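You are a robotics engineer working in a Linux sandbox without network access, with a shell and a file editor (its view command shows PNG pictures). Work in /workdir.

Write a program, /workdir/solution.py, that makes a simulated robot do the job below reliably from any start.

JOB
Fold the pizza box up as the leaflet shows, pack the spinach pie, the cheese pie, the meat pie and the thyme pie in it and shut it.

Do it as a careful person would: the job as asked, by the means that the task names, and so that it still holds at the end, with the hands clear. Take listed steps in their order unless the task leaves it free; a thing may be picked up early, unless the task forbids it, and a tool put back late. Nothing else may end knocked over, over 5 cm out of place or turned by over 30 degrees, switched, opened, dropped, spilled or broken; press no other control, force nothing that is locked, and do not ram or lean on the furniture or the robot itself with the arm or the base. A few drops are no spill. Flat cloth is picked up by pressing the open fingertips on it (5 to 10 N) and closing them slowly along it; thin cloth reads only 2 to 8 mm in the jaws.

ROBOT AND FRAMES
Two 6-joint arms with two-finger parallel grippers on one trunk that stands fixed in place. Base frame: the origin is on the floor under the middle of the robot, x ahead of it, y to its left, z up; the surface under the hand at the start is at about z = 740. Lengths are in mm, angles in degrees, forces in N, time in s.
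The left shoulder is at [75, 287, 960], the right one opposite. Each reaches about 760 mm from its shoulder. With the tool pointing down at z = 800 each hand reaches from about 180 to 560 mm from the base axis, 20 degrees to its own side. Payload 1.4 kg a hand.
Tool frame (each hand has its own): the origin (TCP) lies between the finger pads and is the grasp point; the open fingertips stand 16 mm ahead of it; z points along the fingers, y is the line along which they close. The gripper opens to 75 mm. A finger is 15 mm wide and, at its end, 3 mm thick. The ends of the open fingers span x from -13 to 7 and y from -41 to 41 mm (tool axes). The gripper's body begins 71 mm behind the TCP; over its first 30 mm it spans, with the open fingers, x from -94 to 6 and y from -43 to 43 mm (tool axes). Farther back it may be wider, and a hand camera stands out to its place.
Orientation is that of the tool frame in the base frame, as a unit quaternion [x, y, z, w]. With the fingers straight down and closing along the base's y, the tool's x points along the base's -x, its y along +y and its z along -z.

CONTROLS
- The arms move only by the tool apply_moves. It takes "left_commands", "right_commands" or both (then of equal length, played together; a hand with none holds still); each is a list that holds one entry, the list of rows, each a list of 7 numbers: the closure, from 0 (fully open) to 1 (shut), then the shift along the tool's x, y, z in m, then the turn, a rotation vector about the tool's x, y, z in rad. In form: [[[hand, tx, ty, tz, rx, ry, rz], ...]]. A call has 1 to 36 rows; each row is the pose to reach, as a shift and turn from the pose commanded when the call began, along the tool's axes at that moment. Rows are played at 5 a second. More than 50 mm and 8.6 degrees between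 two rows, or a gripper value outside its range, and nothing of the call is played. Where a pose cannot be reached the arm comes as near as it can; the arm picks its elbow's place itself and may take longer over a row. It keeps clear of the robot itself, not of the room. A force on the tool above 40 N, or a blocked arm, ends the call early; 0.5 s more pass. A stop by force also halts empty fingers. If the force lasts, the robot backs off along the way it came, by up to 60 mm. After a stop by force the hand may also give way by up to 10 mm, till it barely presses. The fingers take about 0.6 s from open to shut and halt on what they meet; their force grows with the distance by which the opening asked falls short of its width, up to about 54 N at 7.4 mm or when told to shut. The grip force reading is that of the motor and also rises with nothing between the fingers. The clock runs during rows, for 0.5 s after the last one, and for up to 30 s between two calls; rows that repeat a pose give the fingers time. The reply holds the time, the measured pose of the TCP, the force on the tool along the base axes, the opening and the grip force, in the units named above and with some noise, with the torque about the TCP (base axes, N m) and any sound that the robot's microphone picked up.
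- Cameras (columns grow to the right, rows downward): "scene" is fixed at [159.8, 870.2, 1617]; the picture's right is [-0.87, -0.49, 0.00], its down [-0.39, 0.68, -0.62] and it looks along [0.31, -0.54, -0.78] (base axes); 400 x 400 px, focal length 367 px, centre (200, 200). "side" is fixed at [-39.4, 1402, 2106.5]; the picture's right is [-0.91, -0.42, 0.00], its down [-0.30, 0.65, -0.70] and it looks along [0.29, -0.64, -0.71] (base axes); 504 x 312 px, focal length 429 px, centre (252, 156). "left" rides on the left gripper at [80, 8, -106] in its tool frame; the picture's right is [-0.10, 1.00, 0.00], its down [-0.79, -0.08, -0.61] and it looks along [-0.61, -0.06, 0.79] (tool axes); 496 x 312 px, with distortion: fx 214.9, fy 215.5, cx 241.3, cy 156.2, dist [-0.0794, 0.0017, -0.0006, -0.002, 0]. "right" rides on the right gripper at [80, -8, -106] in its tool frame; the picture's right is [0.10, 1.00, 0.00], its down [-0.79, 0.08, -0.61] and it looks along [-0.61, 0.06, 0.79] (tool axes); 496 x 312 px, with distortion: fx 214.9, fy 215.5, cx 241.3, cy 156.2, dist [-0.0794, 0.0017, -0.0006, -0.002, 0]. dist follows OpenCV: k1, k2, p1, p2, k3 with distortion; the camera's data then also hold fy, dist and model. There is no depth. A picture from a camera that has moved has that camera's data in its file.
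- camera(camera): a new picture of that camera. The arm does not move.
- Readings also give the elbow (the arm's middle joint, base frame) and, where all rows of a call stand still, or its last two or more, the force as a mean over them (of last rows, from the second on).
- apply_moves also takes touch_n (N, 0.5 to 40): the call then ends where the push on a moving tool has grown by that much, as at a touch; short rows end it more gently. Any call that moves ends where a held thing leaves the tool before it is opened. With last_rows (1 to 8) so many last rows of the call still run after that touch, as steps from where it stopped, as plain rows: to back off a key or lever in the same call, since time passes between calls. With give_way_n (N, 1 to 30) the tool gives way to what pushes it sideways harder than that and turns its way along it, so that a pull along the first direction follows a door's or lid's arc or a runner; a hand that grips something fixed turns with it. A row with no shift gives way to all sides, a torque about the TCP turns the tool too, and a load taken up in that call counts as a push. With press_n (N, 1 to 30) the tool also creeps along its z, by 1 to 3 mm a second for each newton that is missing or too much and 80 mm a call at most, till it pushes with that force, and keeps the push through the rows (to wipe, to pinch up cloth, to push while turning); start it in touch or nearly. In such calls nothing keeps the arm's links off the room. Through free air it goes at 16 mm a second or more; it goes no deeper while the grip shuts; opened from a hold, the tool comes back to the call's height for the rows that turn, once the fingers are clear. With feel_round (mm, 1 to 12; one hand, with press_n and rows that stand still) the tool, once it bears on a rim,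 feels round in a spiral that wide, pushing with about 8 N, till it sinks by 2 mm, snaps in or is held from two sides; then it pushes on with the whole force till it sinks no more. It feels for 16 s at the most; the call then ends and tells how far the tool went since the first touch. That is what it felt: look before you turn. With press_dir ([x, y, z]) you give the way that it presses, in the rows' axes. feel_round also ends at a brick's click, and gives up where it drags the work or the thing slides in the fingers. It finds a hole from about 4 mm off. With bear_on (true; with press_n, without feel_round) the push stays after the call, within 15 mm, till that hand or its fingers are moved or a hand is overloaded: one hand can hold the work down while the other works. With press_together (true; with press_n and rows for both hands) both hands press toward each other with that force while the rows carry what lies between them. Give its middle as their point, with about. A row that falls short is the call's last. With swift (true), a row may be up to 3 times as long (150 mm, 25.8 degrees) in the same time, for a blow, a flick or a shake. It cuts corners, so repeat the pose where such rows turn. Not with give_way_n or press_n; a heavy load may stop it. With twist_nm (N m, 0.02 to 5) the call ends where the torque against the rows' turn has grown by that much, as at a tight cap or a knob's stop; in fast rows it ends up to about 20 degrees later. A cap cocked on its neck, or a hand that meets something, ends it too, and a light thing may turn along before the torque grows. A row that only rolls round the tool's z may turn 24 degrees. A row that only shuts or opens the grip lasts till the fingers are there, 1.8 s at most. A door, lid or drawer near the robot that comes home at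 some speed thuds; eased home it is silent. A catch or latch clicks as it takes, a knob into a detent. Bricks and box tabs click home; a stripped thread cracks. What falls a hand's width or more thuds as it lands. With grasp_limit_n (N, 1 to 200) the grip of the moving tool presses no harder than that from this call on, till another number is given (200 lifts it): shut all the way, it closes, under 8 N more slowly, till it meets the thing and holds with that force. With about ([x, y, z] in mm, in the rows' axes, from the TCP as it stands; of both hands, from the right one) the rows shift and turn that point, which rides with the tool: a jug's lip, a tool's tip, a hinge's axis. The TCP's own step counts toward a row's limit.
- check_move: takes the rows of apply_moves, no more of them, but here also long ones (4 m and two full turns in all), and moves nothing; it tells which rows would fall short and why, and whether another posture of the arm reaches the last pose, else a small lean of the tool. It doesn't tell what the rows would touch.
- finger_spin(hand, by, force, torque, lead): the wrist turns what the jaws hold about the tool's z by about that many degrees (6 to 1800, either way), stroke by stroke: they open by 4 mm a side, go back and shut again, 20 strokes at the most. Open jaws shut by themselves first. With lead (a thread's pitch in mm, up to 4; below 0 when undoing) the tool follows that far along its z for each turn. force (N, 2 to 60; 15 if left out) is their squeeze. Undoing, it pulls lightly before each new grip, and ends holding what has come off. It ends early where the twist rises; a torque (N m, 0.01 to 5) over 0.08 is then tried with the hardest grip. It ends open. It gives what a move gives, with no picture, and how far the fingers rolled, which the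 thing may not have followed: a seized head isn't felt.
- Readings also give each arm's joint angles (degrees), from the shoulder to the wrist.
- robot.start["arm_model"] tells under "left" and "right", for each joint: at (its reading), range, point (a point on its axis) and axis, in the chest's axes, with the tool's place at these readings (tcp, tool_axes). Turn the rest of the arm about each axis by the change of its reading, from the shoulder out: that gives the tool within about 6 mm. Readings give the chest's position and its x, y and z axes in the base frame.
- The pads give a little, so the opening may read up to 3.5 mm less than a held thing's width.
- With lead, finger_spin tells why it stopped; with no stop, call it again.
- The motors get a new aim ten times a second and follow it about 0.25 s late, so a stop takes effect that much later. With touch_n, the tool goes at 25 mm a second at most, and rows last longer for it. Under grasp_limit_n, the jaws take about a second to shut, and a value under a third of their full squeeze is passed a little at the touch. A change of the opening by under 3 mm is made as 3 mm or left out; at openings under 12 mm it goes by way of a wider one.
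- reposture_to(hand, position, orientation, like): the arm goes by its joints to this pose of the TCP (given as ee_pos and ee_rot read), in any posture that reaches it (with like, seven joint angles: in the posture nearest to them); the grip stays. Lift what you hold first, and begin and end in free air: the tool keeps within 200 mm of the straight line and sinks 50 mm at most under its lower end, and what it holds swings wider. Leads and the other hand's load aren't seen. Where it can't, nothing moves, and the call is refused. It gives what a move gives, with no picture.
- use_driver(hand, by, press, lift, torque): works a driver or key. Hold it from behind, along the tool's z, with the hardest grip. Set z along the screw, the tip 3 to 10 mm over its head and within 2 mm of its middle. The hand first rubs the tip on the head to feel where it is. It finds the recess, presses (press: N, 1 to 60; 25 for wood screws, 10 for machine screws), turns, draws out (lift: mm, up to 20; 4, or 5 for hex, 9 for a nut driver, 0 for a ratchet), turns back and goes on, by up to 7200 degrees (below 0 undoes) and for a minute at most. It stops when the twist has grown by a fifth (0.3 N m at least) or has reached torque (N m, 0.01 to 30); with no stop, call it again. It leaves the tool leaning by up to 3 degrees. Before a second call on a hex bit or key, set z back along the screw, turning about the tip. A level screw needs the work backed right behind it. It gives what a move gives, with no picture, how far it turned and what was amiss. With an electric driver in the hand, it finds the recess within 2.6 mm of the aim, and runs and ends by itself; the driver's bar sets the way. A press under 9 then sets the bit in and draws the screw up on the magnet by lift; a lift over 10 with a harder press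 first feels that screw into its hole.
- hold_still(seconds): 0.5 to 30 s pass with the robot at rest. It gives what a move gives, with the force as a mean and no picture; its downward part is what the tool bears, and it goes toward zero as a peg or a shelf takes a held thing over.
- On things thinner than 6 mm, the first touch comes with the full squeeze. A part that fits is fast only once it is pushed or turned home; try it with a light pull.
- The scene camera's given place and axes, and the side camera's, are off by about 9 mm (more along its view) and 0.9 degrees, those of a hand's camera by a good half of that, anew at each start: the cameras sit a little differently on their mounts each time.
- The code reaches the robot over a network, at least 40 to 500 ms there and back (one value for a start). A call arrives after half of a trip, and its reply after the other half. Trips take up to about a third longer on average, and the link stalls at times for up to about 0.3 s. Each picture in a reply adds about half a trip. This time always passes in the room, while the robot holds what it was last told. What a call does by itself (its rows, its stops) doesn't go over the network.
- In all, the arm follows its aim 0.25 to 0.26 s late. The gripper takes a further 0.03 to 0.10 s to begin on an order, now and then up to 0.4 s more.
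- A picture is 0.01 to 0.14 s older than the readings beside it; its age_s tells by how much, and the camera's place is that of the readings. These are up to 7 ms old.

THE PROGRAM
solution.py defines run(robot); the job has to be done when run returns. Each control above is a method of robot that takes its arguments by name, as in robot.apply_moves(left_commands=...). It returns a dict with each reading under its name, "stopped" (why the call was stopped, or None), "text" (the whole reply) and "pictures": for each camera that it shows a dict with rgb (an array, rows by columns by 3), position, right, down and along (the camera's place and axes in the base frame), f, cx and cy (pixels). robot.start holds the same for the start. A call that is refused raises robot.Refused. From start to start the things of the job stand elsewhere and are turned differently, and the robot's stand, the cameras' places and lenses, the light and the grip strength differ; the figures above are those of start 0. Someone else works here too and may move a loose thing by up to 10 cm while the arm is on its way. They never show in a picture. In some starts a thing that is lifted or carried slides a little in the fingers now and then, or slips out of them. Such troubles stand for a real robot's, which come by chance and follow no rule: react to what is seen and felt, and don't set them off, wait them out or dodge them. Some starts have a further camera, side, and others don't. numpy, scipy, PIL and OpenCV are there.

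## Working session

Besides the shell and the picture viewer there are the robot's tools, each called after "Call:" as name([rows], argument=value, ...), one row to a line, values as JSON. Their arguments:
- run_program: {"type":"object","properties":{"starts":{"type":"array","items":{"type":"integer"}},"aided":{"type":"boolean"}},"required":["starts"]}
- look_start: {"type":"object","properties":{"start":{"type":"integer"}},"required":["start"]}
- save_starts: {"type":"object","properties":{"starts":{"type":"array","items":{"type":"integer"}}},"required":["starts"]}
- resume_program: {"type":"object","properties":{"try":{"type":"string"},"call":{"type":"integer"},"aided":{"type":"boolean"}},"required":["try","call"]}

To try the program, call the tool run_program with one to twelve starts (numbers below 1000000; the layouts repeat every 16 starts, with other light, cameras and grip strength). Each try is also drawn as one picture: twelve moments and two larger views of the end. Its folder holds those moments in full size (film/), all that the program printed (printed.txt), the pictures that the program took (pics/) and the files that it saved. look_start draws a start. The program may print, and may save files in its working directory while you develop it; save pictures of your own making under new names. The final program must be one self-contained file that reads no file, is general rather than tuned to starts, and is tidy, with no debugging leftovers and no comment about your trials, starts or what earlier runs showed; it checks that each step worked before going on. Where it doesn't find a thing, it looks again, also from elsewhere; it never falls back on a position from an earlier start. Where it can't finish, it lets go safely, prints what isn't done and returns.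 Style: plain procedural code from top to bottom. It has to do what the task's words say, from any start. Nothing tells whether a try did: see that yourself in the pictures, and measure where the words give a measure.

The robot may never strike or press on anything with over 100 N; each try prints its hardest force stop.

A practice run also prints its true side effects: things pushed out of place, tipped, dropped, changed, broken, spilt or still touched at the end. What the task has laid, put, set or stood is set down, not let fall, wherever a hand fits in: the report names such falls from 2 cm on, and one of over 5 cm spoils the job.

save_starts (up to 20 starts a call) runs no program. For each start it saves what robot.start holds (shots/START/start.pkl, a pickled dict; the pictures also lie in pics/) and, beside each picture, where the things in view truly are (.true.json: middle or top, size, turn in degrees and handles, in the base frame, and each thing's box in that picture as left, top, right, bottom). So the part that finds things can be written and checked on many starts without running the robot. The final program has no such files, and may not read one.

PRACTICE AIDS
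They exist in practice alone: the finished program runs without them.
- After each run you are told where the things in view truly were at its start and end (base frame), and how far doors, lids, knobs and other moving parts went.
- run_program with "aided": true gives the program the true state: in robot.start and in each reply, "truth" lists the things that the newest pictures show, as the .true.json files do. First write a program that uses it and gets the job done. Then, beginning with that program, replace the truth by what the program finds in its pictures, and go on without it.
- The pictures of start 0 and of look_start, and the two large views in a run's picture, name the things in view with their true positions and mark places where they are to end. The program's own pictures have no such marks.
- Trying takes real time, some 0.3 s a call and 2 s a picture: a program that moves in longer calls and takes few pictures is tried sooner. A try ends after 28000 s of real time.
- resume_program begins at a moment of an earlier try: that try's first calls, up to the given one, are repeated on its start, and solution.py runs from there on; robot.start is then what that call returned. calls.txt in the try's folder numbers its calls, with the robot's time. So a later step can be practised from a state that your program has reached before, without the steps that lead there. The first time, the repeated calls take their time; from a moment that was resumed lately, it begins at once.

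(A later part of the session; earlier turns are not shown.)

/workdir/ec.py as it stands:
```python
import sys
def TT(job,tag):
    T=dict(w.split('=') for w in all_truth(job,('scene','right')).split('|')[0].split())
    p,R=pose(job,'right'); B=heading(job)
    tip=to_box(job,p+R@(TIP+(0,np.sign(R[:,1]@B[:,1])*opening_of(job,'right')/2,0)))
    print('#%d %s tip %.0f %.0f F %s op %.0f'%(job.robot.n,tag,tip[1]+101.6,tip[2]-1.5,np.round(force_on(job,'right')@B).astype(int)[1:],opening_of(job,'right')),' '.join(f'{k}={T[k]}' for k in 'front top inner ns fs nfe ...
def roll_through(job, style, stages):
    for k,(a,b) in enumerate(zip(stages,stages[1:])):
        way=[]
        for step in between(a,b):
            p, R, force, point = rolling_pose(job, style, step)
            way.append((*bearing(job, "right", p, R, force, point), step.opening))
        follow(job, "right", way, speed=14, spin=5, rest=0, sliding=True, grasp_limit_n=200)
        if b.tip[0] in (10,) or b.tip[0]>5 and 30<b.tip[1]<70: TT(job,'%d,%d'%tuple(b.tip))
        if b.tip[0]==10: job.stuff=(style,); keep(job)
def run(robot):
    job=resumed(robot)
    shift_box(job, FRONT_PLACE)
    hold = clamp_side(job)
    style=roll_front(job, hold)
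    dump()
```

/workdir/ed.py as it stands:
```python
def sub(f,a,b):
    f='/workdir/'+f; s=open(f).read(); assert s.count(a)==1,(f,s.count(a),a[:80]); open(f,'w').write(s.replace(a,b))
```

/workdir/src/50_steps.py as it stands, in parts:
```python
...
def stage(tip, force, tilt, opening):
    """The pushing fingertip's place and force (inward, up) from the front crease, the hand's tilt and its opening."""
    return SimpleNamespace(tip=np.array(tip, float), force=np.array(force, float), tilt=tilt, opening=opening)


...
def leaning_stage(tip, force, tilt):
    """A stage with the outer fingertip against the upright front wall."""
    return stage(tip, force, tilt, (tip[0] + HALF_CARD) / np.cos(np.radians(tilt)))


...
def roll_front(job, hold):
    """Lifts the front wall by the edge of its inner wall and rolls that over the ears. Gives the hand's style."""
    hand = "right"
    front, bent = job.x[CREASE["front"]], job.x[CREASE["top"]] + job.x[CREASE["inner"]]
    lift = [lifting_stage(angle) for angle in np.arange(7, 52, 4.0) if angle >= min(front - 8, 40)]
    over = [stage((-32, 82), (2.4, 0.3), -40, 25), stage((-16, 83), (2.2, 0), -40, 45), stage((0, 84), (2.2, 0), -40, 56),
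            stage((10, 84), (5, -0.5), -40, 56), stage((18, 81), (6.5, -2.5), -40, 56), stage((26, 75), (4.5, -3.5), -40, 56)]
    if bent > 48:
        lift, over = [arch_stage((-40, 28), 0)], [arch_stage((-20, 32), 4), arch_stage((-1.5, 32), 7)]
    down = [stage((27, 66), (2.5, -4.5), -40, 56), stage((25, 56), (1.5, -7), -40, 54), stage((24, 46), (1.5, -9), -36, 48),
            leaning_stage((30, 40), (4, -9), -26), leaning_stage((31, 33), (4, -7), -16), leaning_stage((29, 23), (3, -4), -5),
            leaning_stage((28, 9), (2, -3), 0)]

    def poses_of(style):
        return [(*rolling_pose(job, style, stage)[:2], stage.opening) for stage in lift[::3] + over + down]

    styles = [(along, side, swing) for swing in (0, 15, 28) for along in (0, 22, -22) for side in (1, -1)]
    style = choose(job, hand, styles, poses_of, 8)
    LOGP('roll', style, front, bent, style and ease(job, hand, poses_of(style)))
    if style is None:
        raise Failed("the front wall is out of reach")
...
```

```bash
cd /workdir && cat src/40_move.py | sed -n 1,270p
```

```text
# ---------------------------------------------------------------- moving
# Poses are true ones; the estimate of the arm's errors turns them into commands.

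TIP = np.array([2.0, 0.0, 16.0])
STIFFNESS = np.array([160.0, 80.0, 80.0, 12.0, 10.5, 11.0])
TRUNK = (np.array([-150.0, -430.0, 800.0]), np.array([152.0, 430.0, 850.0]))
TRAY_BLOCK = np.array([87.0, 97.0, 24.0])


def begin(robot):
    start = robot.start
    job = SimpleNamespace(robot=robot, arm={hand: make_arm(start, hand) for hand in HANDS},
                          q={}, aim={}, told={}, grip={}, clicks=0, setbacks=0, tray=None, tray_home=None, tray_touched=False, packed={})
    job.x = np.r_[np.zeros(17), ARM_MEAN, ARM_MEAN, np.zeros(12)]
    job.P = np.diag(np.r_[30, 30, 4, [0.2] * 14, ARM_SPREAD, ARM_SPREAD, FIXED_SPREAD, FIXED_SPREAD] ** 2)
    note(job, start)
    for hand in HANDS:
        resume(job, hand)
        job.grip[hand] = start[hand + "_opening"]
    return job


def note(job, reply):
    job.reading = reply
    for hand in HANDS:
        q = np.array(reply[hand + "_joint angles"])[JOINTS]
        p, R, points, axes = forward(job.arm[hand], q)
        J = np.radians(cross(axes, p - points)).T
        job.q[hand] = q + J.T @ np.linalg.solve(J @ J.T + 4 * np.eye(3), reply[hand + "_ee_pos"] - p)


def listen(job, reply):
    job.clicks += sum(line.count("click") for line in reply["text"].splitlines() if line.startswith("heard"))
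    return reply


def resume(job, hand):
    """Takes the pose that the arm has for the one commanded, as at the start or after a stop."""
    job.aim[hand] = job.q[hand].copy()
    job.told[hand] = forward(job.arm[hand], job.q[hand])[:2]


def pose(job, hand):
    return true_forward(job.arm[hand], job.x[PART[hand]], job.q[hand])[:2]


def aimed_pose(job, hand):
    return true_forward(job.arm[hand], job.x[PART[hand]], job.aim[hand])[:2]


def opening_of(job, hand):
    return job.reading[hand + "_opening"]


def force_on(job, hand):
    return np.array(job.reading.get(hand + "_mean force", job.reading[hand + "_wrist_force"]))


def solve(job, hand, p, R, q=None, within=1.0):
    """The joint readings for a pose, or None if it is out of reach."""
    q, miss = inverse(job.arm[hand], job.x[PART[hand]], p, R, job.aim[hand] if q is None else q)
    return q if miss < within else None


def hand_points(opening):
    """Points on the hand behind its fingertips, in tool axes."""
    points = [(x, y, z) for x in (6, -44, -94) for y in (-43, 0, 43) for z in (-71, -101)]
    points += [(x, side * (opening / 2 + out), -60) for side in (-1, 1) for x, out in ((6, 20), (-35, 15), (-72, 8))]
    points += [(92, y, z) for y in (-22, 22) for z in (-92, -122)] + [(45, 0, -112)]
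    points += [(-44 + 40 * np.cos(a), 40 * np.sin(a), z) for a in np.arange(6) * np.pi / 3 for z in (-140, -190)]
    return np.array(points)


def from_block(points, low, high):
    return np.linalg.norm(np.maximum(np.maximum(low - points, points - high), 0), axis=-1).min()


def from_capsule(points, a, b, radius):
    share = np.clip((points - a) @ (b - a) / ((b - a) @ (b - a)), 0, 1)
    return np.linalg.norm(points - a - share[:, None] * (b - a), axis=1).min() - radius


def from_card(frames, points):
    return min(from_block((points - t) @ R, (*outline.min(0), -HALF_CARD), (*outline.max(0), HALF_CARD))
               for R, t, outline in zip(*frames, OUTLINES))


def from_tray(place, points):
    return from_block((points - (*place[:2], TABLE)) @ turn(UP, place[2]), -TRAY_BLOCK, TRAY_BLOCK)


def clearance(job, hand, q, opening, frames, tips=False):
    """The room (mm) left between a hand and the robot, the table, the tray and the box."""
    p, R, joints, _ = true_forward(job.arm[hand], job.x[PART[hand]], q)
    points = hand_points(opening)
    if tips:
        points = np.vstack([points, [(x, y * opening / 2, z) for x, z in ((2, 16), (-25, -15)) for y in (-1, 1)]])
    points = points @ R.T + p
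    other = HANDS[hand == "left"]
    room = [from_block(points, *TRUNK) - 25, from_block(joints[3:5], *TRUNK) - 70, points[:, 2].min() - TABLE - 8,
            from_capsule(points, joints[0] - 70 * UP, joints[1], 96), from_capsule(points, joints[1], joints[2], 55),
            from_card(frames, points) - 6]
    room += [from_capsule(points, a, b, radius + 20) for a, b, radius in arm_capsules(job, other, job.q[other])]
    if job.tray is not None:
        room.append(from_tray(job.tray, points) - 8)
    return min(room)


def ease(job, hand, poses):
    """How much room and joint travel is left over a list of (place, axes, opening); below 0 it can't be done."""
    q, least, limits, frames = MID_JOINTS * 1.0, np.inf, job.arm[hand].range, panel_frames(job.x[BOX])
    for p, R, opening in poses:
        q = solve(job, hand, p, R, q)
        if q is None:
            return -np.inf
        travel_left = min((q - limits[:, 0]).min() - 3, (limits[:, 1] - q).min() - 3, (q[2] - 25) / 2, 158 - q[2])
        least = min(least, 2 * travel_left, clearance(job, hand, q, opening, frames))
        if least < 0:
            break
    return least


def choose(job, hand, styles, poses_of, enough=20):
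    """The first of the styles whose poses leave enough room, else the roomiest that can be done, else None."""
    best, most = None, 0
    for style in styles:
        room = ease(job, hand, poses_of(style))
        if room >= enough:
            return style
        if room >= most:
            best, most = style, room
    return best


def downward(job, hand, point, lean, roll):
    """Tool axes with the fingers leaning out from the arm's foot toward a point, rolled about their length."""
    away = point - job.arm[hand].points[0]
    return turn(UP, np.degrees(np.arctan2(away[1], away[0]))) @ turn((0, 1, 0), -lean) @ turn(UP, roll) \
        @ np.diag([-1.0, 1.0, -1.0])


def play(job, hand, steps, sliding=False, **options):
    """Plays a list of (joint readings, opening) as rows. Gives why it was stopped, or None.
    With sliding, card is meant to slide between the jaws, and the rows go on after a stop for that."""
    steps = list(steps)
    while steps:
        (p0, R0), rows = job.told[hand], []
        for q, opening in steps[:36]:
            p, R = forward(job.arm[hand], q)[:2]
            rows.append([float(np.clip(1 - opening / 75, 0, 1)), *((p - p0) @ R0 / 1000).tolist(),
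                         *np.radians(to_vector(R0.T @ R)).tolist()])
            if np.linalg.norm(rows[-1][4:]) > 2.5:
                break
        commands = {hand + "_commands": [rows]}
        verdict = listen(job, job.robot.check_move(**commands))["text"]
        if "fall short" in verdict:
            raise Failed(verdict)
        reply = job.robot.apply_moves(**commands, **options)
        note(job, reply)
        listen(job, reply)
        job.told[hand], job.aim[hand], job.grip[hand] = (p, R), q, opening
        done = len(rows)
        if reply["stopped"]:
            for each in HANDS:
                resume(job, each)
            row = re.search(r"row (\d+).*left the tool", reply["stopped"])
            if not (sliding and row):
                return reply["stopped"]
            done = min(int(row[1]), done) - 1
            steps[done:done + 1] = [(q, steps[done][1]) for q in joint_steps(job.arm[hand], job.aim[hand], steps[done][0])]
        steps = steps[done:]
    return None


def follow(job, hand, way, speed=10.0, spin=4.0, rest=1, **options):
    """Goes along straight lines through the poses of way, each (place, axes, opening)."""
    q, (p0, R0), steps = job.aim[hand], aimed_pose(job, hand), []
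    for p, R, opening in way:
        swing = to_vector(R @ R0.T)
        count = int(max(np.linalg.norm(p - p0) / speed, np.linalg.norm(swing) / spin)) + 1
        for share in np.arange(1, count + 1) / count:
            q = solve(job, hand, p0 + share * (p - p0), from_vector(share * swing) @ R0, q, 4)
            if q is None:
                raise Failed("a pose is out of the %s arm's reach" % hand)
            steps.append((q, opening))
        p0, R0 = p, R
    return play(job, hand, steps + steps[-1:] * rest, **options)


def joint_steps(arm, q0, q):
    poses = [forward(arm, q0 + share * (q - q0))[:2] for share in np.linspace(0, 1, 11)]
    pace = max(max(np.linalg.norm(b[0] - a[0]) / 38, np.linalg.norm(to_vector(b[1] @ a[1].T)) / 7.5)
               for a, b in zip(poses, poses[1:]))
    count = int(10 * pace) + 1
    return [q0 + (q - q0) * (i + 1) / count for i in range(count)]


def lean_back(job, hand, point, degrees):
    """The turn that leans a hand at this point back toward its arm's foot, which lengthens its reach."""
    return turn(unit(cross(point - job.arm[hand].points[0], UP)), degrees)


def travel(job, hand, p, R, opening):
    """Goes by the joints through free air, as high and as far out as it must."""
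    if np.abs(job.aim[hand] - job.q[hand]).max() > 2:
        resume(job, hand)
    goals = (solve(job, hand, p, lean_back(job, hand, p, lean) @ R, MID_JOINTS * 1.0) for lean in (0, 6, 12, 18))
    q0, q = job.aim[hand], next((goal for goal in goals if goal is not None), None)
    if q is None:
        raise Failed("a pose is out of the %s arm's reach" % hand)
    frames, wide = panel_frames(job.x[BOX]), max(opening, job.grip[hand])
    needed = min(15, *(clearance(job, hand, end, wide, frames, True) - 3 for end in (q0, q)))
    paths = []
    for rise, out in ((0, 0), (6, 0), (12, 0), (4, 15), (20, 0), (12, 15), (8, 30), (30, 0), (20, 30), (42, 0)):
        lift = np.array([0, 0.6 * out - rise, -out, 0.6 * rise + 0.4 * out, 0, 0])
        stops = np.clip([q0, q0 + lift, q + lift, q] if rise else [q0, q], *(job.arm[hand].range + (1, -1)).T)
        path = [step for a, b in zip(stops, stops[1:]) for step in joint_steps(job.arm[hand], a, b)]
        paths.append((min(clearance(job, hand, step, wide, frames, True) for step in path), path))
        if paths[-1][0] >= needed:
            break
    room, path = max(paths, key=lambda option: option[0])
    if room < min(needed, 0) - 5:
        raise Failed("the %s hand has no free way" % hand)
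    if play(job, hand, [(step, opening) for step in path + path[-1:] * 2]):
        raise Failed("the %s hand was stopped on its way" % hand)


def bearing(job, hand, p, R, force, point):
    """The pose to command so that the soft arm rests at (p, R) and pushes with this force at the point."""
    q = solve(job, hand, p, R, within=4)
    if q is None:
        raise Failed("a pose is out of the %s arm's reach" % hand)
    arm, errors = job.arm[hand], job.x[PART[hand]]
    points, axes = true_forward(arm, errors, q)[2:]
    give = np.degrees(cross(axes, point - points) @ force / 1000 / STIFFNESS)
    return true_forward(arm, errors, q + give * min(1, 21 / (np.abs(give).max() + 1e-9)))[:2]


def pressing(job, hand, p, R, newtons, point):
    """As bearing, for a push down that spares the soft wrist as far as friction allows."""
    line = point - (p + R @ (-44, 0, -190))
    slant = line[:2] / -line[2]
    slant *= min(1, 0.2 / (np.linalg.norm(slant) + 1e-9))
    return bearing(job, hand, p, R, newtons * np.r_[slant, -1], point)


def settle(job, hand, p, R, opening, tries=2, within=1.0):
    """Takes out what the joints' friction leaves between the tool and a pose."""
    for _ in range(tries):
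        now, axes = pose(job, hand)
        if np.linalg.norm(now - p) < within and np.linalg.norm(to_vector(R @ axes.T)) < 0.6 * within:
            break
        aim, aim_axes = aimed_pose(job, hand)
        follow(job, hand, [(aim + p - now, R @ axes.T @ aim_axes, opening)])


def nudge(job, hand, step, **options):
    """Shifts the commanded pose slowly, keeping whatever it makes up for."""
    p, R = aimed_pose(job, hand)
    return follow(job, hand, [(p + step, R, job.grip[hand])], speed=4, **options)


def move_jaws(job, hand, opening, rest, **options):
    return follow(job, hand, [(*aimed_pose(job, hand), opening)], rest=rest, **options)


def look(job, *cameras):
    return [make_view(job, camera, listen(job, job.robot.camera(camera=camera))["pictures"][camera]) for camera in cameras]
```

```bash
cd /workdir && cat src/60_pies.py
```

```text
# ---------------------------------------------------------------- the tray

def see_tray(job, near, reach, distance=290):
    """Looks for the tray with the right hand's camera. Tells if it is seen."""
    if not view_from(job, "right", level(near, 0), distance):
        return False
    place, score = find_tray(job, look(job, "right")[0], np.asarray(near, float), reach)
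    if score > 0.42:
        job.tray = place
    return score > 0.42


def locate_tray(job):
    """Finds the tray, searching the table to the right of the box if it isn't where it is expected."""
    spots = [(x, y) for y in (-150, -300, -20) for x in (420, 600)]
    if job.tray is None:
        place, score = find_tray(job, look(job, "scene")[0], np.array([480.0, -200.0]), 300)
        first = [place[:2]] if score > 0.35 else []
    else:
        first = [job.tray[:2]]
    for spot in first + spots:
        if see_tray(job, spot, 200, 350) and see_tray(job, job.tray[:2], 50):
            if not job.tray_touched:
                job.tray_home = job.tray.copy()
            return
    raise Failed("the tray is not to be found")


def rim_grip(place, style, rise):
    """The pose with the jaws astride one of the tray's four rims."""
    quarter, side, lean, back = style
    out = turn(UP, place[2] + quarter)[:, 0]
    ahead = side * cross(out, UP)
    R = tool_axes(rising(ahead, lean - 90), side * out)
    return level(place, TRAY_FLOOR + 2.5 + rise) + (94 if quarter % 180 else 84) * out - back * ahead - R @ TIP, R


def slide_tray(job, goal):
    """Slides the tray by its rim to a place."""
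    hand = "right"
    for _ in range(4):
        goal[2] = job.tray[2] + (goal[2] - job.tray[2] + 90) % 180 - 90
        if np.linalg.norm((goal - job.tray) * (1, 1, 1.5)) < 16:
            return
        way = np.degrees(np.arctan2(*(goal - job.tray)[1::-1])) - job.tray[2]
        quarters = sorted((0, 90, 180, 270), key=lambda quarter: -abs(np.cos(np.radians(quarter - way))))
        styles = [(quarter, side, lean, back) for back in (0, 55) for lean in (0, 12, 24, 34, 42)
                  for quarter in quarters for side in (1, -1)]
        style = choose(job, hand, styles, lambda style: [(*rim_grip(place, style, rise), 24)
                                                         for place in (job.tray, goal) for rise in (70, 0)], 14)
        if style is None:
            raise Failed("the tray's rim is out of reach")
        travel(job, hand, *rim_grip(job.tray, style, 110), 75)
        place, score = find_tray(job, look(job, hand)[0], job.tray[:2], 30)
        LOGP('   slide', style, goal, place, '%.2f' % score)
        place[2] = job.tray[2] + (place[2] - job.tray[2] + 90) % 180 - 90
        if score > 0.3 and abs(place[2] - job.tray[2]) < 8:
            start, job.tray, job.tray_touched = place, place, True
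            follow(job, hand, [(*rim_grip(start, style, 30), 24)], speed=14, grasp_limit_n=200)
            touch_down(job, hand, *rim_grip(start, style, 0), 24, 3)
            follow(job, hand, [(*rim_grip(start, style, 1), 24)], rest=0)
            settle(job, hand, *rim_grip(start, style, 0), 24, within=1.5)
            move_jaws(job, hand, 0, 5)
            if 0.5 < opening_of(job, hand) < 8:
                follow(job, hand, [(*rim_grip(start + share * (goal - start), style, 3), 0)
                                   for share in np.linspace(0, 1, 5)], speed=8, spin=2)
                settle(job, hand, *rim_grip(goal, style, 1), 0, within=3)
                job.tray = goal.copy()
            move_jaws(job, hand, 22, 3)
            follow(job, hand, [(*rim_grip(job.tray, style, 70), 22)])
        locate_tray(job)
    raise Failed("the tray does not slide to its place")


def clear_tray(job):
    """Slides the tray, if need be, out of the way of the box's front and well within reach."""
    x = max(FRONT_PLACE[0], job.table_edge + 60)
    front = placed(panel_frames(np.r_[x, FRONT_PLACE[1:], np.zeros(14)]), EDGE_PANEL, EDGE_POINT)[EDGE_PANEL >= NAMES.index("front")]

    def trouble(place):
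        reach = np.linalg.norm(place[:2] - job.arm["right"].points[0][:2])
        crowding = max(0, 35 - from_tray(place, front)) + max(0, 20 - from_tray(place, level((x, FRONT_PLACE[1] - 160), 0)))
        return np.linalg.norm(place - job.tray) + 6 * crowding + 6 * max(0, reach - 550)

    places = [job.tray + (dx, dy, 0) for dx in range(-150, 41, 10) for dy in range(-240, 41, 10)]
    places = [place for place in places if min(job.tray[0], job.table_edge + 120) <= place[0] <= max(job.tray[0], job.far_limit - 130)]
    goal = min(places, key=trouble)
    felt = job.tray[1] + (TRAY @ turn(UP, job.tray[2])[:2, :2].T)[:, 1].min() + 10
    while goal[1] - 75 < felt and tap(job, "right", level((min(goal[0], 480), felt - 32), 0)):
        felt -= 32
    goal = min((place for place in places if place[1] - 75 >= felt), key=trouble)
    LOGP('tray', job.tray, 'felt', felt, 'goal', goal)
    if np.linalg.norm(goal - job.tray) > 24:
        slide_tray(job, goal)


def push_box(job, length):
    """Pushes the box back by its front wall."""
    def pose_at(style, v, height):
        R = heading(job) @ turn(UP, -style[1]) @ tool_axes(rising(np.array([0, 1, 0]), style[0] - 90), (-1, 0, 0))
        return at(job, 0, v, height) - R @ TIP, R, 0

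    path = [(-125, 85), (-125, 25), (length - 106, 25), (length - 125, 25), (length - 135, 85)]
    style = choose(job, "right", [(lean, swing) for lean in (30, 40) for swing in (0, 20, 35)],
                   lambda style: [pose_at(style, *place) for place in path[:2]] + [pose_at(style, path[2][0], 110)], 12)
    if style is None:
        raise Failed("the front wall is out of reach")
    travel(job, "right", *pose_at(style, *path[0]))
    recheck(job, "right")
    follow(job, "right", [pose_at(style, *place) for place in path[1:]], speed=7)
    for index, value in enumerate(at(job, 0, length, 0)[:2]):
        loosen(job, index, 10, value)
    unsettle(job, 0, 6)
    look_at_lid(job)


def return_tray(job):
    """Puts the tray back where it stood."""
    if not job.tray_touched:
        return
    locate_tray(job)
    if np.linalg.norm(job.tray[:2] - job.tray_home[:2]) < 16 and abs((job.tray[2] - job.tray_home[2] + 90) % 180 - 90) < 10:
        return
    box = placed(panel_frames(job.x[BOX]), EDGE_PANEL, EDGE_POINT)
    length = next((length for length in range(0, 400, 5) if from_tray(job.tray_home, box + length * heading(job)[:, 1]) > 22), 0)
    if length:
        push_box(job, length + 8)
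    slide_tray(job, job.tray_home.copy())


# ---------------------------------------------------------------- the pies

GENTLE = 2.6
SLOTS = [(30, 34), (-42, 34), (30, -38), (-42, -38)]
SLOTS += [(u, v) for u in (-55, -25, 10, 50) for v in (-52, -10, 25, 58)]


def floor_at(job, point):
    """The height of what a pie at this point stands on."""
    if from_tray(job.tray, level(point, 0)) == 0:
        return TRAY_FLOOR
    return 2 * HALF_CARD if from_card(panel_frames(job.x[BOX]), level(point, HALF_CARD)) == 0 else 0.0


def in_box(job, point):
    return np.abs((point[:2] - job.x[:2]) @ heading(job)[:2, :2]).max() < 62


def pie_grip(point, floor, way, lean, rise):
    """The pose with the pads round a pie's middle, the fingers leaning toward a direction."""
    ahead = turn(UP, way)[:, 0]
    R = tool_axes(rising(ahead, lean - 90), cross(UP, ahead))
    return level(point, floor + 3.5 + rise) + (1 + 0.13 * lean) * ahead - R @ TIP, R


def pie_ways(name, place):
    """The directions from which a pie can be taken by two parallel sides, each with the point between those."""
    if name == "spinach":
        return [(place[2] + corner + side, place[:2] + 6 * turn(UP, place[2] + corner)[:2, 0])
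                for corner in (0, 120, 240) for side in (90, -90)]
    return [(place[2] + way, place[:2]) for way in range(0, 360, 90 if name == "meat" else 15)]


def see_pie(job, name, first):
    """Finds a pie, looking first round one point, then all round the tray and the box. Gives it and the others seen."""
    tray, box = job.tray[:2], job.x[:2]
    for spot in [first, tray, box, (tray + box) / 2] + [tray + step for step in ((0, -120), (-120, 0), (120, 0), (0, 120))]:
        if not view_from(job, "right", level(spot, 0), 270):
            continue
        view = look(job, "right")[0]
        found = {each: find_pie(job, view, each, spot, 130, floor_at(job, spot)) for each in PIES}
        LOGP('   see', name, spot, ' '.join('%.2f' % score for _, score in found.values()), found[name][0], when=found[name][1] < 0.55)
        if found[name][1] <= 0.42 and in_box(job, first):
            place, score = find_pie(job, view, name, first, 18, 2 * HALF_CARD)
            found[name] = place, score + 0.17
        if found[name][1] > 0.42:
            return found.pop(name)[0], [place[:2] for place, score in found.values() if score > 0.42]
    raise Failed("the %s pie is not to be found" % name)


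def beyond_rim(place, half, points):
    """How far points lie outside an oblong; below 0 they are inside it."""
    out = np.abs((points - place[:2]) @ turn(UP, place[2])[:2, :2]) - half
    return np.linalg.norm(np.maximum(out, 0), axis=-1) + np.minimum(out.max(-1), 0)


def finger_room(job, way, point, lean, opening, others):
    """The room that the open fingers have round a point, to other pies, to the tray's rim and to the box's walls."""
    def fingers(*lengthwise):
        return np.array([turn(UP, way)[:2, :2] @ (x, side * (opening / 2 + 4)) for x in lengthwise for side in (1, -1)]) + point

    rooms = [np.linalg.norm(fingers(-14, 0, 10) - other, axis=1).min() - 29 for other in others]
    for place, half, height in ((job.tray, (85, 95), 14), (job.x[:3], (95, 98), 55)):
        ends = fingers(-8 - height * np.tan(np.radians(lean)), 0, 4 + height * np.tan(np.radians(42 - lean)))
        rooms.append((np.sign(beyond_rim(place, half, point)) * beyond_rim(place, half, ends)).min() - 3)
    return min(rooms)


def grip_style(job, ways, floor, opening, others, leans):
    """The handiest of the directions (with their points) and leans for the right hand to stand astride a pie."""
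    def awkwardness(style):
        way, point, lean = style
        away = point - job.arm["right"].points[0][:2]
        askew = abs((way - np.degrees(np.arctan2(away[1], away[0])) + 180) % 360 - 180)
        return 0.4 * askew + abs(lean - leans[0]) + 12 * max(0, 7 - finger_room(job, *style, opening, others))

    styles = sorted([(way, point, lean) for way, point in ways for lean in leans], key=awkwardness)
    return choose(job, "right", styles[:60], lambda style: [(*pie_grip(style[1], floor, style[0], style[2], rise), opening)
                                                            for rise in (70, 0)], 6)


def slot_style(job, opening, lean):
    """A free place in the box, and how the hand stands there, leaning as nearly by so much as may be."""
    others = list(job.packed.values())
    leans = [lean] + [each for each in (0, 8, 16, 22, 28, 34) if each != lean]
    for slot in SLOTS:
        point = at(job, *slot, 0)[:2]
        if all(np.linalg.norm(point - other) > 63 for other in others):
            ways = [(job.x[2] + way, point) for way in range(-30, 121, 15)]
            if style := grip_style(job, ways, 2 * HALF_CARD, opening, others, leans):
                return style
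    raise Failed("no free place in the box is in reach")


def carry_pie(job, name, place, others, missed):
    """Takes a pie gently, not from a direction that has missed it, and sets it down in the box. Gives where it should now be."""
    hand, floor = "right", floor_at(job, place)
    wide, snug = np.array((74, 50.0) if name == "spinach" else (68, 45.0)) - (0, min(len(missed), 2))
    lean = slot_style(job, wide - 5, 10)[2]
    ways, leans = pie_ways(name, place), [lean, 0, 8, 16, 22, 28, 34, 40]
    untried = [option for option in ways if all(abs((option[0] - way + 90) % 180 - 90) > 25 for way in missed)]
    style = grip_style(job, untried, floor, wide, others, leans) or grip_style(job, ways, floor, wide, others, leans)
    if style is None:
        raise Failed("the %s pie is out of reach" % name)
    way, point, lean = style
    slot_way, slot, slot_lean = slot_style(job, wide - 5, lean)
    travel(job, hand, *pie_grip(point, floor, way, lean, 70), 75)
    seen, score = find_pie(job, look(job, hand)[0], name, place[:2], 25, floor)
    LOGP(name, 'take %.0f %d' % (way, lean), seen - place, '%.2f' % score, 'put %.0f %d' % (slot_way, slot_lean), to_box(job, level(slot, 0))[:2])
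    if score < 0.38:
        return place[:2]
    way, point = min(pie_ways(name, seen if PIES[name][1] else np.r_[seen[:2], way]), key=lambda option: abs((option[0] - way + 180) % 360 - 180))
    follow(job, hand, [(*pie_grip(point, floor, way, lean, 26), wide)], speed=12, grasp_limit_n=GENTLE)
    settle(job, hand, *pie_grip(point, floor, way, lean, 26), wide, within=1.5)
    grip = pie_grip(point, floor, way, lean, 0)
    touch_down(job, hand, *grip, wide, floor + 0.5 + 4 * np.sin(np.radians(lean)))
    follow(job, hand, [(grip[0] + UP, grip[1], wide)], rest=0)
    settle(job, hand, *grip, wide, within=1.5)
    move_jaws(job, hand, snug, 10)
    LOGP('   gripped', opening_of(job, hand), job.reading['right_grip_force'])
    follow(job, hand, [(*pie_grip(point, floor, way, lean, 14), snug)], speed=5, rest=4)
    width = opening_of(job, hand)
    LOGP('   lifted', width, job.reading['right_grip_force'])
    if width > snug + 12 or (width < snug + 1.5 and job.reading["right_grip_force"] < 0.6):
        follow(job, hand, [(*pie_grip(point, floor, way, lean, 4), snug)], speed=5)
        move_jaws(job, hand, wide, 5)
        follow(job, hand, [(*pie_grip(point, floor, way, lean, 70), wide)])
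        missed.append(way)
        job.tray_touched = True
        return point
    slot_way, low = way + (slot_way - way + 180) % 360 - 180, 1.5 + 26 * abs(np.sin(np.radians(slot_lean - lean)))
    path = [pie_grip(point, floor, way, lean, 30)]
    for share in np.linspace(0, 1, 13):
        spot = point + share * (slot - point)
        from_box = np.linalg.norm(np.maximum(np.abs((spot - job.x[:2]) @ heading(job)[:2, :2]) - 104, 0))
        path.append(pie_grip(spot, floor, way + share * (slot_way - way), lean + share * (slot_lean - lean), np.interp(from_box, (55, 110), (66, 30))))
    down = pie_grip(slot, 2 * HALF_CARD, slot_way, slot_lean, low)
    stopped = follow(job, hand, [(*step, snug) for step in path], speed=11)
    LOGP('   held %.1f %.1f -> %.1f' % (width, job.reading['right_grip_force'], opening_of(job, hand)))
    if stopped and "left the tool" in stopped:
        nudge(job, hand, 15 * UP)
        return pose(job, hand)[0][:2]
    if stopped:
        follow(job, hand, [(*path[-1], snug)])
    settle(job, hand, *path[-1], snug, tries=1, within=2)
    nudge(job, hand, down[0] + 6 * UP - path[-1][0])
    settle(job, hand, *down, snug, within=1.5)
    move_jaws(job, hand, wide - 5, 5)
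    nudge(job, hand, 66 * UP)
    return slot


def pack_pie(job, name):
    """Carries a pie over till it is seen to lie well inside the box."""
    if name in job.packed:
        return
    locate_tray(job)
    spot, missed = job.tray[:2], []
    for attempt in range(7):
        place, others = see_pie(job, name, spot)
        if in_box(job, place):
            job.packed[name] = place[:2]
            LOGP('   packed', to_box(job, level(place, 0))[:2], [(t['centre'], t['tilt']) for t in [job.robot.truth.get(name + ' pie')] if t])
            return
        if attempt:
            locate_tray(job)
        spot = carry_pie(job, name, place, others, missed)
    raise Failed("the %s pie does not get into the box" % name)
```

```bash
cd /workdir && for d in runs/063_*; do echo -n "${d#runs/063_}: "; grep -E "heard|squeezed|pushed|ridge|== kept.*(down| 3 | 4 )" $d/log.txt | awk '{ if ($0 ~ /heard/) {gsub(/heard: /,""); printf "[%s%s%s] ", $1,$2,$3} else if ($0 ~ /kept/) printf "K%s/%s ", $3,$4; else printf "%s(%s) ", substr($2,1,2), $(NF-1)}' | cut -c1-200; echo; grep "^#.*raise the side walls" $d/log.txt | sed 's/.*\] //'; done; ls runs/063_start57 | head -30
```

```text
start48: K474/3 K529/down sq(8.4) pu(8.9) sq(8.4) pu(8.9) sq(8.4) pu(8.9) K599/down sq(48.7) sq(48.7) sq(49.0) K678/down sq(8.6) pu(8.6) sq(8.2) pu(8.4) sq(7.9) pu(8.4) K763/down sq(49.0) sq(49.0) sq(49.0) 

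fs=89 ns=71 ffe=-15 nfe=-2 fbe=-14 nbe=1 sh 0.94
start49: K571/3 K626/down sq(8.6) pu(8.6) sq(8.6) pu(8.6) sq(8.6) pu(8.6) [#677click,click] ri(35.9) K687/4 

fs=90 ns=79 ffe=-20 nfe=-1 fbe=-20 sh 0.93
start51: K441/3 K492/down sq(8.4) pu(8.9) sq(8.5) [#514click,click] pu(8.9) ri(35.6) K547/4 

fs=90 ns=72 ffe=-19 nfe=-3 fbe=-18 nbe=1 sh 0.98
start52: K344/3 K393/down sq(8.5) pu(8.8) sq(8.4) pu(8.8) sq(8.4) pu(8.8) ri(36.0) ri(35.9) ri(36.0) K494/4 

fs=90 ns=85 ffe=-16 nfe=-8 fbe=5 sh 0.93
start53: K412/3 K463/down sq(8.5) pu(8.5) sq(8.5) pu(8.5) sq(8.5) pu(8.5) [#518click,click] ri(36.0) K526/4 

fs=88 ns=83 ffe=-18 nfe=-2 fbe=3 nbe=-1 sh 0.97
start54: K546/3 K599/down sq(8.6) pu(9.0) sq(8.6) pu(9.0) sq(8.6) pu(9.0) [#656click,click] ri(35.5) K664/4 

fs=92 ns=83 ffe=-8 nfe=-2 fbe=-15 sh 0.99
start55: K414/3 K467/down sq(8.4) [#481click,click] pu(8.9) ri(36.0) K514/4 

fs=86 ns=86 ffe=-3 nfe=-2 fbe=-10 sh 0.91
start57: K357/3 K412/down sq(8.4) pu(8.4) sq(8.4) pu(8.4) sq(8.4) pu(8.4) K514/down sq(21.5) sq(8.4) pu(8.7) sq(8.4) pu(8.7) K601/down sq(48.1) sq(48.1) sq(48.1) 

fs=90 ns=80 ffe=-15 nfe=-4 fbe=-15 sh 0.99
start59: K530/3 K581/down sq(8.4) pu(8.9) [#597click,click] sq(8.4) pu(8.9) ri(35.4) K636/4 

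fs=88 ns=69 ffe=-14 nfe=-1 fbe=-11 sh 0.95
start60: K403/3 K458/down sq(8.5) [#472click,click] pu(8.9) ri(35.4) K505/4 

fs=88 ns=85 ffe=-15 nfe=-3 fbe=-15 sh 0.98
start62: K488/3 K543/down sq(8.5) pu(9.0) sq(8.5) pu(8.7) sq(8.5) pu(8.7) [#596click,click] ri(35.9) K606/4 

fs=91 ns=81 ffe=-19 nfe=-6 fbe=-17 sh 0.95
start63: K497/3 K556/down sq(8.3) pu(8.8) sq(8.5) pu(8.8) sq(8.5) pu(8.8) [#611click,click] ri(35.8) K619/4 

fs=90 ns=83 ffe=-21 nfe=-3 fbe=-20 nbe=-1 sh 0.94
calls.txt
film
film.png
log.pkl
log.txt
moves.pkl
pics
printed.txt
solution.py
state_20.pkl
state_204.pkl
state_357.pkl
state_39.pkl
state_412.pkl
state_456.pkl
state_469.pkl
state_514.pkl
state_558.pkl
state_601.pkl
state_639.pkl
state_649.pkl
```

```bash
cd /workdir && ls -d runs/06[0-5]* | tr '\n' ' '; for d in runs/064* runs/065*; do echo $d; cat $d/printed.txt | cut -c1-150 | head -20; done
```

```text
runs/060_start36 runs/061_start36 runs/062_start36 runs/063_start48 runs/063_start49 runs/063_start51 runs/063_start52 runs/063_start53 runs/063_start54 runs/063_start55 runs/063_start57 runs/063_start59 runs/063_start60 runs/063_start62 runs/063_start63 runs/064_start57 runs/065_start48 runs/064_start57
state /workdir/runs/063_start57/state_357.pkl
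shift ('near side', 40, 1) [385. 120.   6.] [386.4 122.1   5.9]
roll (0, -1, 0) -0.020519930096387983 -0.1809778395652624 12.232943008422012
   touch -2.4
#436 10,84 tip 10 91 F [-4  1] op 56 front=90.5 top=9.4 inner=7.6 ns=91.9 fs=88.1 nfe=90.0 ffe=90.1
== kept 436 
#444 27,66 tip 30 75 F [-1  5] op 57 front=90.5 top=41.3 inner=12.7 ns=91.9 fs=88.1 nfe=90.1 ffe=90.1
#448 25,56 tip 28 60 F [1 6] op 54 front=90.1 top=66.3 inner=11.3 ns=91.9 fs=88.2 nfe=89.7 ffe=89.7
#452 24,46 tip 29 52 F [-1  9] op 49 front=88.6 top=76.7 inner=20.0 ns=91.8 fs=88.3 nfe=89.6 ffe=89.5
#456 30,40 tip 31 38 F [-1  6] op 35 front=90.1 top=97.0 inner=26.4 ns=91.5 fs=90.1 nfe=89.7 ffe=90.3
#460 31,33 tip 32 31 F [-4  5] op 33 front=90.2 top=98.1 inner=35.2 ns=91.5 fs=90.1 nfe=89.8 ffe=89.8
   #462 row 2 (right hand): the held thing left the tool
== kept 466 down
runs/065_start48
state /workdir/runs/063_start48/state_474.pkl
shift ('near side', 40, 1) [385. 120.   6.] [385.4 122.9   6.2]
roll (0, -1, 0) -0.03091464968059338 -0.15784389933082488 12.233887919556985
   touch -1.9
#553 10,84 tip 11 90 F [-4  0] op 56 front=90.5 top=9.5 inner=7.6 ns=92.0 fs=87.9 nfe=90.0 ffe=90.0
== kept 553 
#561 27,66 tip 29 77 F [-2  6] op 56 front=90.5 top=37.3 inner=12.9 ns=92.0 fs=87.9 nfe=90.1 ffe=90.1
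#565 25,56 tip 30 62 F [0 7] op 54 front=90.4 top=62.0 inner=11.4 ns=92.0 fs=88.0 nfe=90.0 ffe=90.0
#569 24,46 tip 29 52 F [-1  7] op 49 front=88.7 top=76.2 inner=18.6 ns=92.0 fs=88.3 nfe=90.0 ffe=89.5
#573 30,40 tip 31 48 F [-4  9] op 35 front=88.6 top=76.9 inner=27.4 ns=91.6 fs=88.3 nfe=89.6 ffe=89.5
#577 31,33 tip 32 39 F [-4  5] op 33 front=89.4 top=93.5 inner=29.4 ns=91.5 fs=89.6 nfe=89.6 ffe=90.1
   #579 row 2 (right hand): the held thing left the tool
   #583 row 2 (right hand): the held thing left the tool
== kept 585 down
```

```bash
cd /workdir && sed -n 1,60p src/20_box.py; cat runs/061*/printed.txt 2>/dev/null | cut -c1-140 | head -40
```

```text
# ---------------------------------------------------------------- the blank
# Flat, in mm from the middle of its bottom: u across it, v along it toward the lid.

HALF_CARD = 1.5


def mirrored(points):
    return [(-u, v) for u, v in points[::-1]]


def symmetric(points):
    return points + mirrored(points)


SIDE = [(96.5, -98.3), (149.7, -98.3), (149.7, 98.3), (96.5, 98.3)]
BACK_EAR = [(98.8, 98.3), (147.9, 98.3), (147.9, 137.5), (138.3, 159), (98.8, 159)]
FRONT_EAR = [(u, -v) for u, v in BACK_EAR[::-1]]
WING = [(91.9, 163), (103, 167.6), (116.6, 180.4), (126.6, 195.6), (135, 212.6), (135, 326), (91.9, 341.6)]
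INNER = [(36, -213.5), (38, -216.5), (68, -216.5), (70, -213.5), (90.6, -213.5), (93.4, -161.5)]
# Each panel: what it hangs on, a point of its crease, the crease's axis, its outline.
PANELS = {
    "bottom": (None, None, None, symmetric([(96.5, -101.6), (96.5, 101.6)])),
    "far side": ("bottom", (96.5, 0), (0, -1), SIDE),
    "near side": ("bottom", (-96.5, 0), (0, 1), mirrored(SIDE)),
    "far front ear": ("far side", (123, -98.3), (-1, 0), FRONT_EAR),
    "near front ear": ("near side", (-123, -98.3), (-1, 0), mirrored(FRONT_EAR)),
    "far back ear": ("far side", (123, 98.3), (1, 0), BACK_EAR),
    "near back ear": ("near side", (-123, 98.3), (1, 0), mirrored(BACK_EAR)),
    "front": ("bottom", (0, -101.6), (-1, 0), symmetric([(96, -154.8), (96, -101.6)])),
    "top": ("front", (0, -154.8), (-1, 0), symmetric([(93.4, -161.5), (93.4, -154.8)])),
    "inner": ("top", (0, -161.5), (-1, 0), symmetric(INNER)),
    "back": ("bottom", (0, 101.6), (1, 0), symmetric([(95.5, 101.6), (95.5, 154.6)])),
    "lid": ("back", (0, 154.6), (1, 0), symmetric([(91.9, 154.6), (91.9, 348.2)])),
    "far wing": ("lid", (91.9, 270), (0, -1), WING),
    "near wing": ("lid", (-91.9, 270), (0, 1), mirrored(WING)),
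    "flap": ("lid", (0, 348.2), (1, 0), symmetric([(85.7, 348.2), (74.4, 392.5)])),
}
NAMES = list(PANELS)
OUTLINES = [np.array(panel[3], float) for panel in PANELS.values()]
# The box's state: x, y and heading of its bottom, then the angle of each crease.
CREASE = {name: 2 + k for k, name in enumerate(NAMES) if k}


def hangs_on(name, other):
    return name is not None and (name == other or hangs_on(PANELS[name][0], other))


CARRIES = np.array([[hangs_on(name, other) for other in NAMES[1:]] for name in NAMES], float)


def panel_frames(box):
    """For each panel the turn and shift that take it from the flat blank to its place."""
    R, t = np.empty((len(NAMES), 3, 3)), np.empty((len(NAMES), 3))
    R[0], t[0] = turn(UP, box[2]), (box[0], box[1], TABLE + HALF_CARD)
    for name, index in CREASE.items():
        parent, point, axis, _ = PANELS[name]
        k, j, point = index - 2, NAMES.index(parent), np.array([*point, 0.0])
        R[k] = R[j] @ turn((*axis, 0), box[index])
        t[k] = t[j] + R[j] @ point - R[k] @ point
    return R, t
Traceback (most recent call last):
  File "solution.py", line 2266, in run
    job=resumed(robot)
  File "solution.py", line 2243, in resumed
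    raise Exception('no state')
Exception: no state
```

```bash
cd /workdir && cat > ed1.py <<'EOF'
from ed import sub
f='src/50_steps.py'
sub(f,'''    down = [stage((27, 66), (2.5, -4.5), -40, 56), stage((25, 56), (1.5, -7), -40, 54), stage((24, 46), (1.5, -9), -36, 48),
            leaning_stage((30, 40), (4, -9), -26), leaning_stage((31, 33), (4, -7), -16), leaning_stage((29, 23), (3, -4), -5),
            leaning_stage((28, 9), (2, -3), 0)]
''','''    down = [stage((27, 66), (2.5, -4.5), -40, 56), stage((25, 56), (1.5, -7), -40, 54)]
    # Rocking the wall out and in under load wedges an ear down that stands too high.
    for pull in (0, 1.5, 3):
        down += [stage((24, 46), (-pull, -8), -34, 48), stage((30, 43), (6, -9), -32, 44)]
    down += [leaning_stage((30, 40), (4, -9), -26), leaning_stage((31, 33), (4, -7), -16), leaning_stage((29, 23), (3, -4), -5),
             leaning_stage((28, 9), (2, -3), 0)]
''')
EOF
python3 ed1.py && sed -i 's/        if b.tip\[0\]==10: job.stuff.*//; s/if b.tip\[0\] in (10,) or b.tip\[0\]>5 and 30<b.tip\[1\]<70/if b.tip[0]>5 and 30<b.tip[1]<60/; s/front top inner ns fs nfe ffe/front top inner fs ffe/' ec.py && ./mk.sh ec.py && cat mk.sh d.sh final.sh
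```

```text
#!/bin/bash
# usage: mk.sh main-file  -> solution.py with the dev aids
cd /workdir; cat src/[0-7]*.py src/80_dev.py "$1" > solution.py; cat src/[0-7]*.py src/80_dev.py > core.py
#!/bin/bash
# dry-run all layouts
cd /workdir; export OMP_NUM_THREADS=1 OPENBLAS_NUM_THREADS=1
(python3 dry.py 0 1 2 3 4 5 6 7 "$@" > /tmp/a.txt 2>&1 &  python3 dry.py 8 9 10 11 12 13 14 15 "$@" > /tmp/b.txt 2>&1; wait); cat /tmp/a.txt /tmp/b.txt | grep -v '^tray'
#!/bin/bash
# builds the clean program as final.py
cd /workdir; cat src/[0-7]*.py | grep -v -E '^\s*(LOGP|DEBUG|TELL|AFTER|keep|DONE|FAILED)\(' > final.py; python3 -m pyflakes final.py 2>/dev/null; python3 -c "import ast;ast.parse(open('final.py').read())" && wc -l final.py
```

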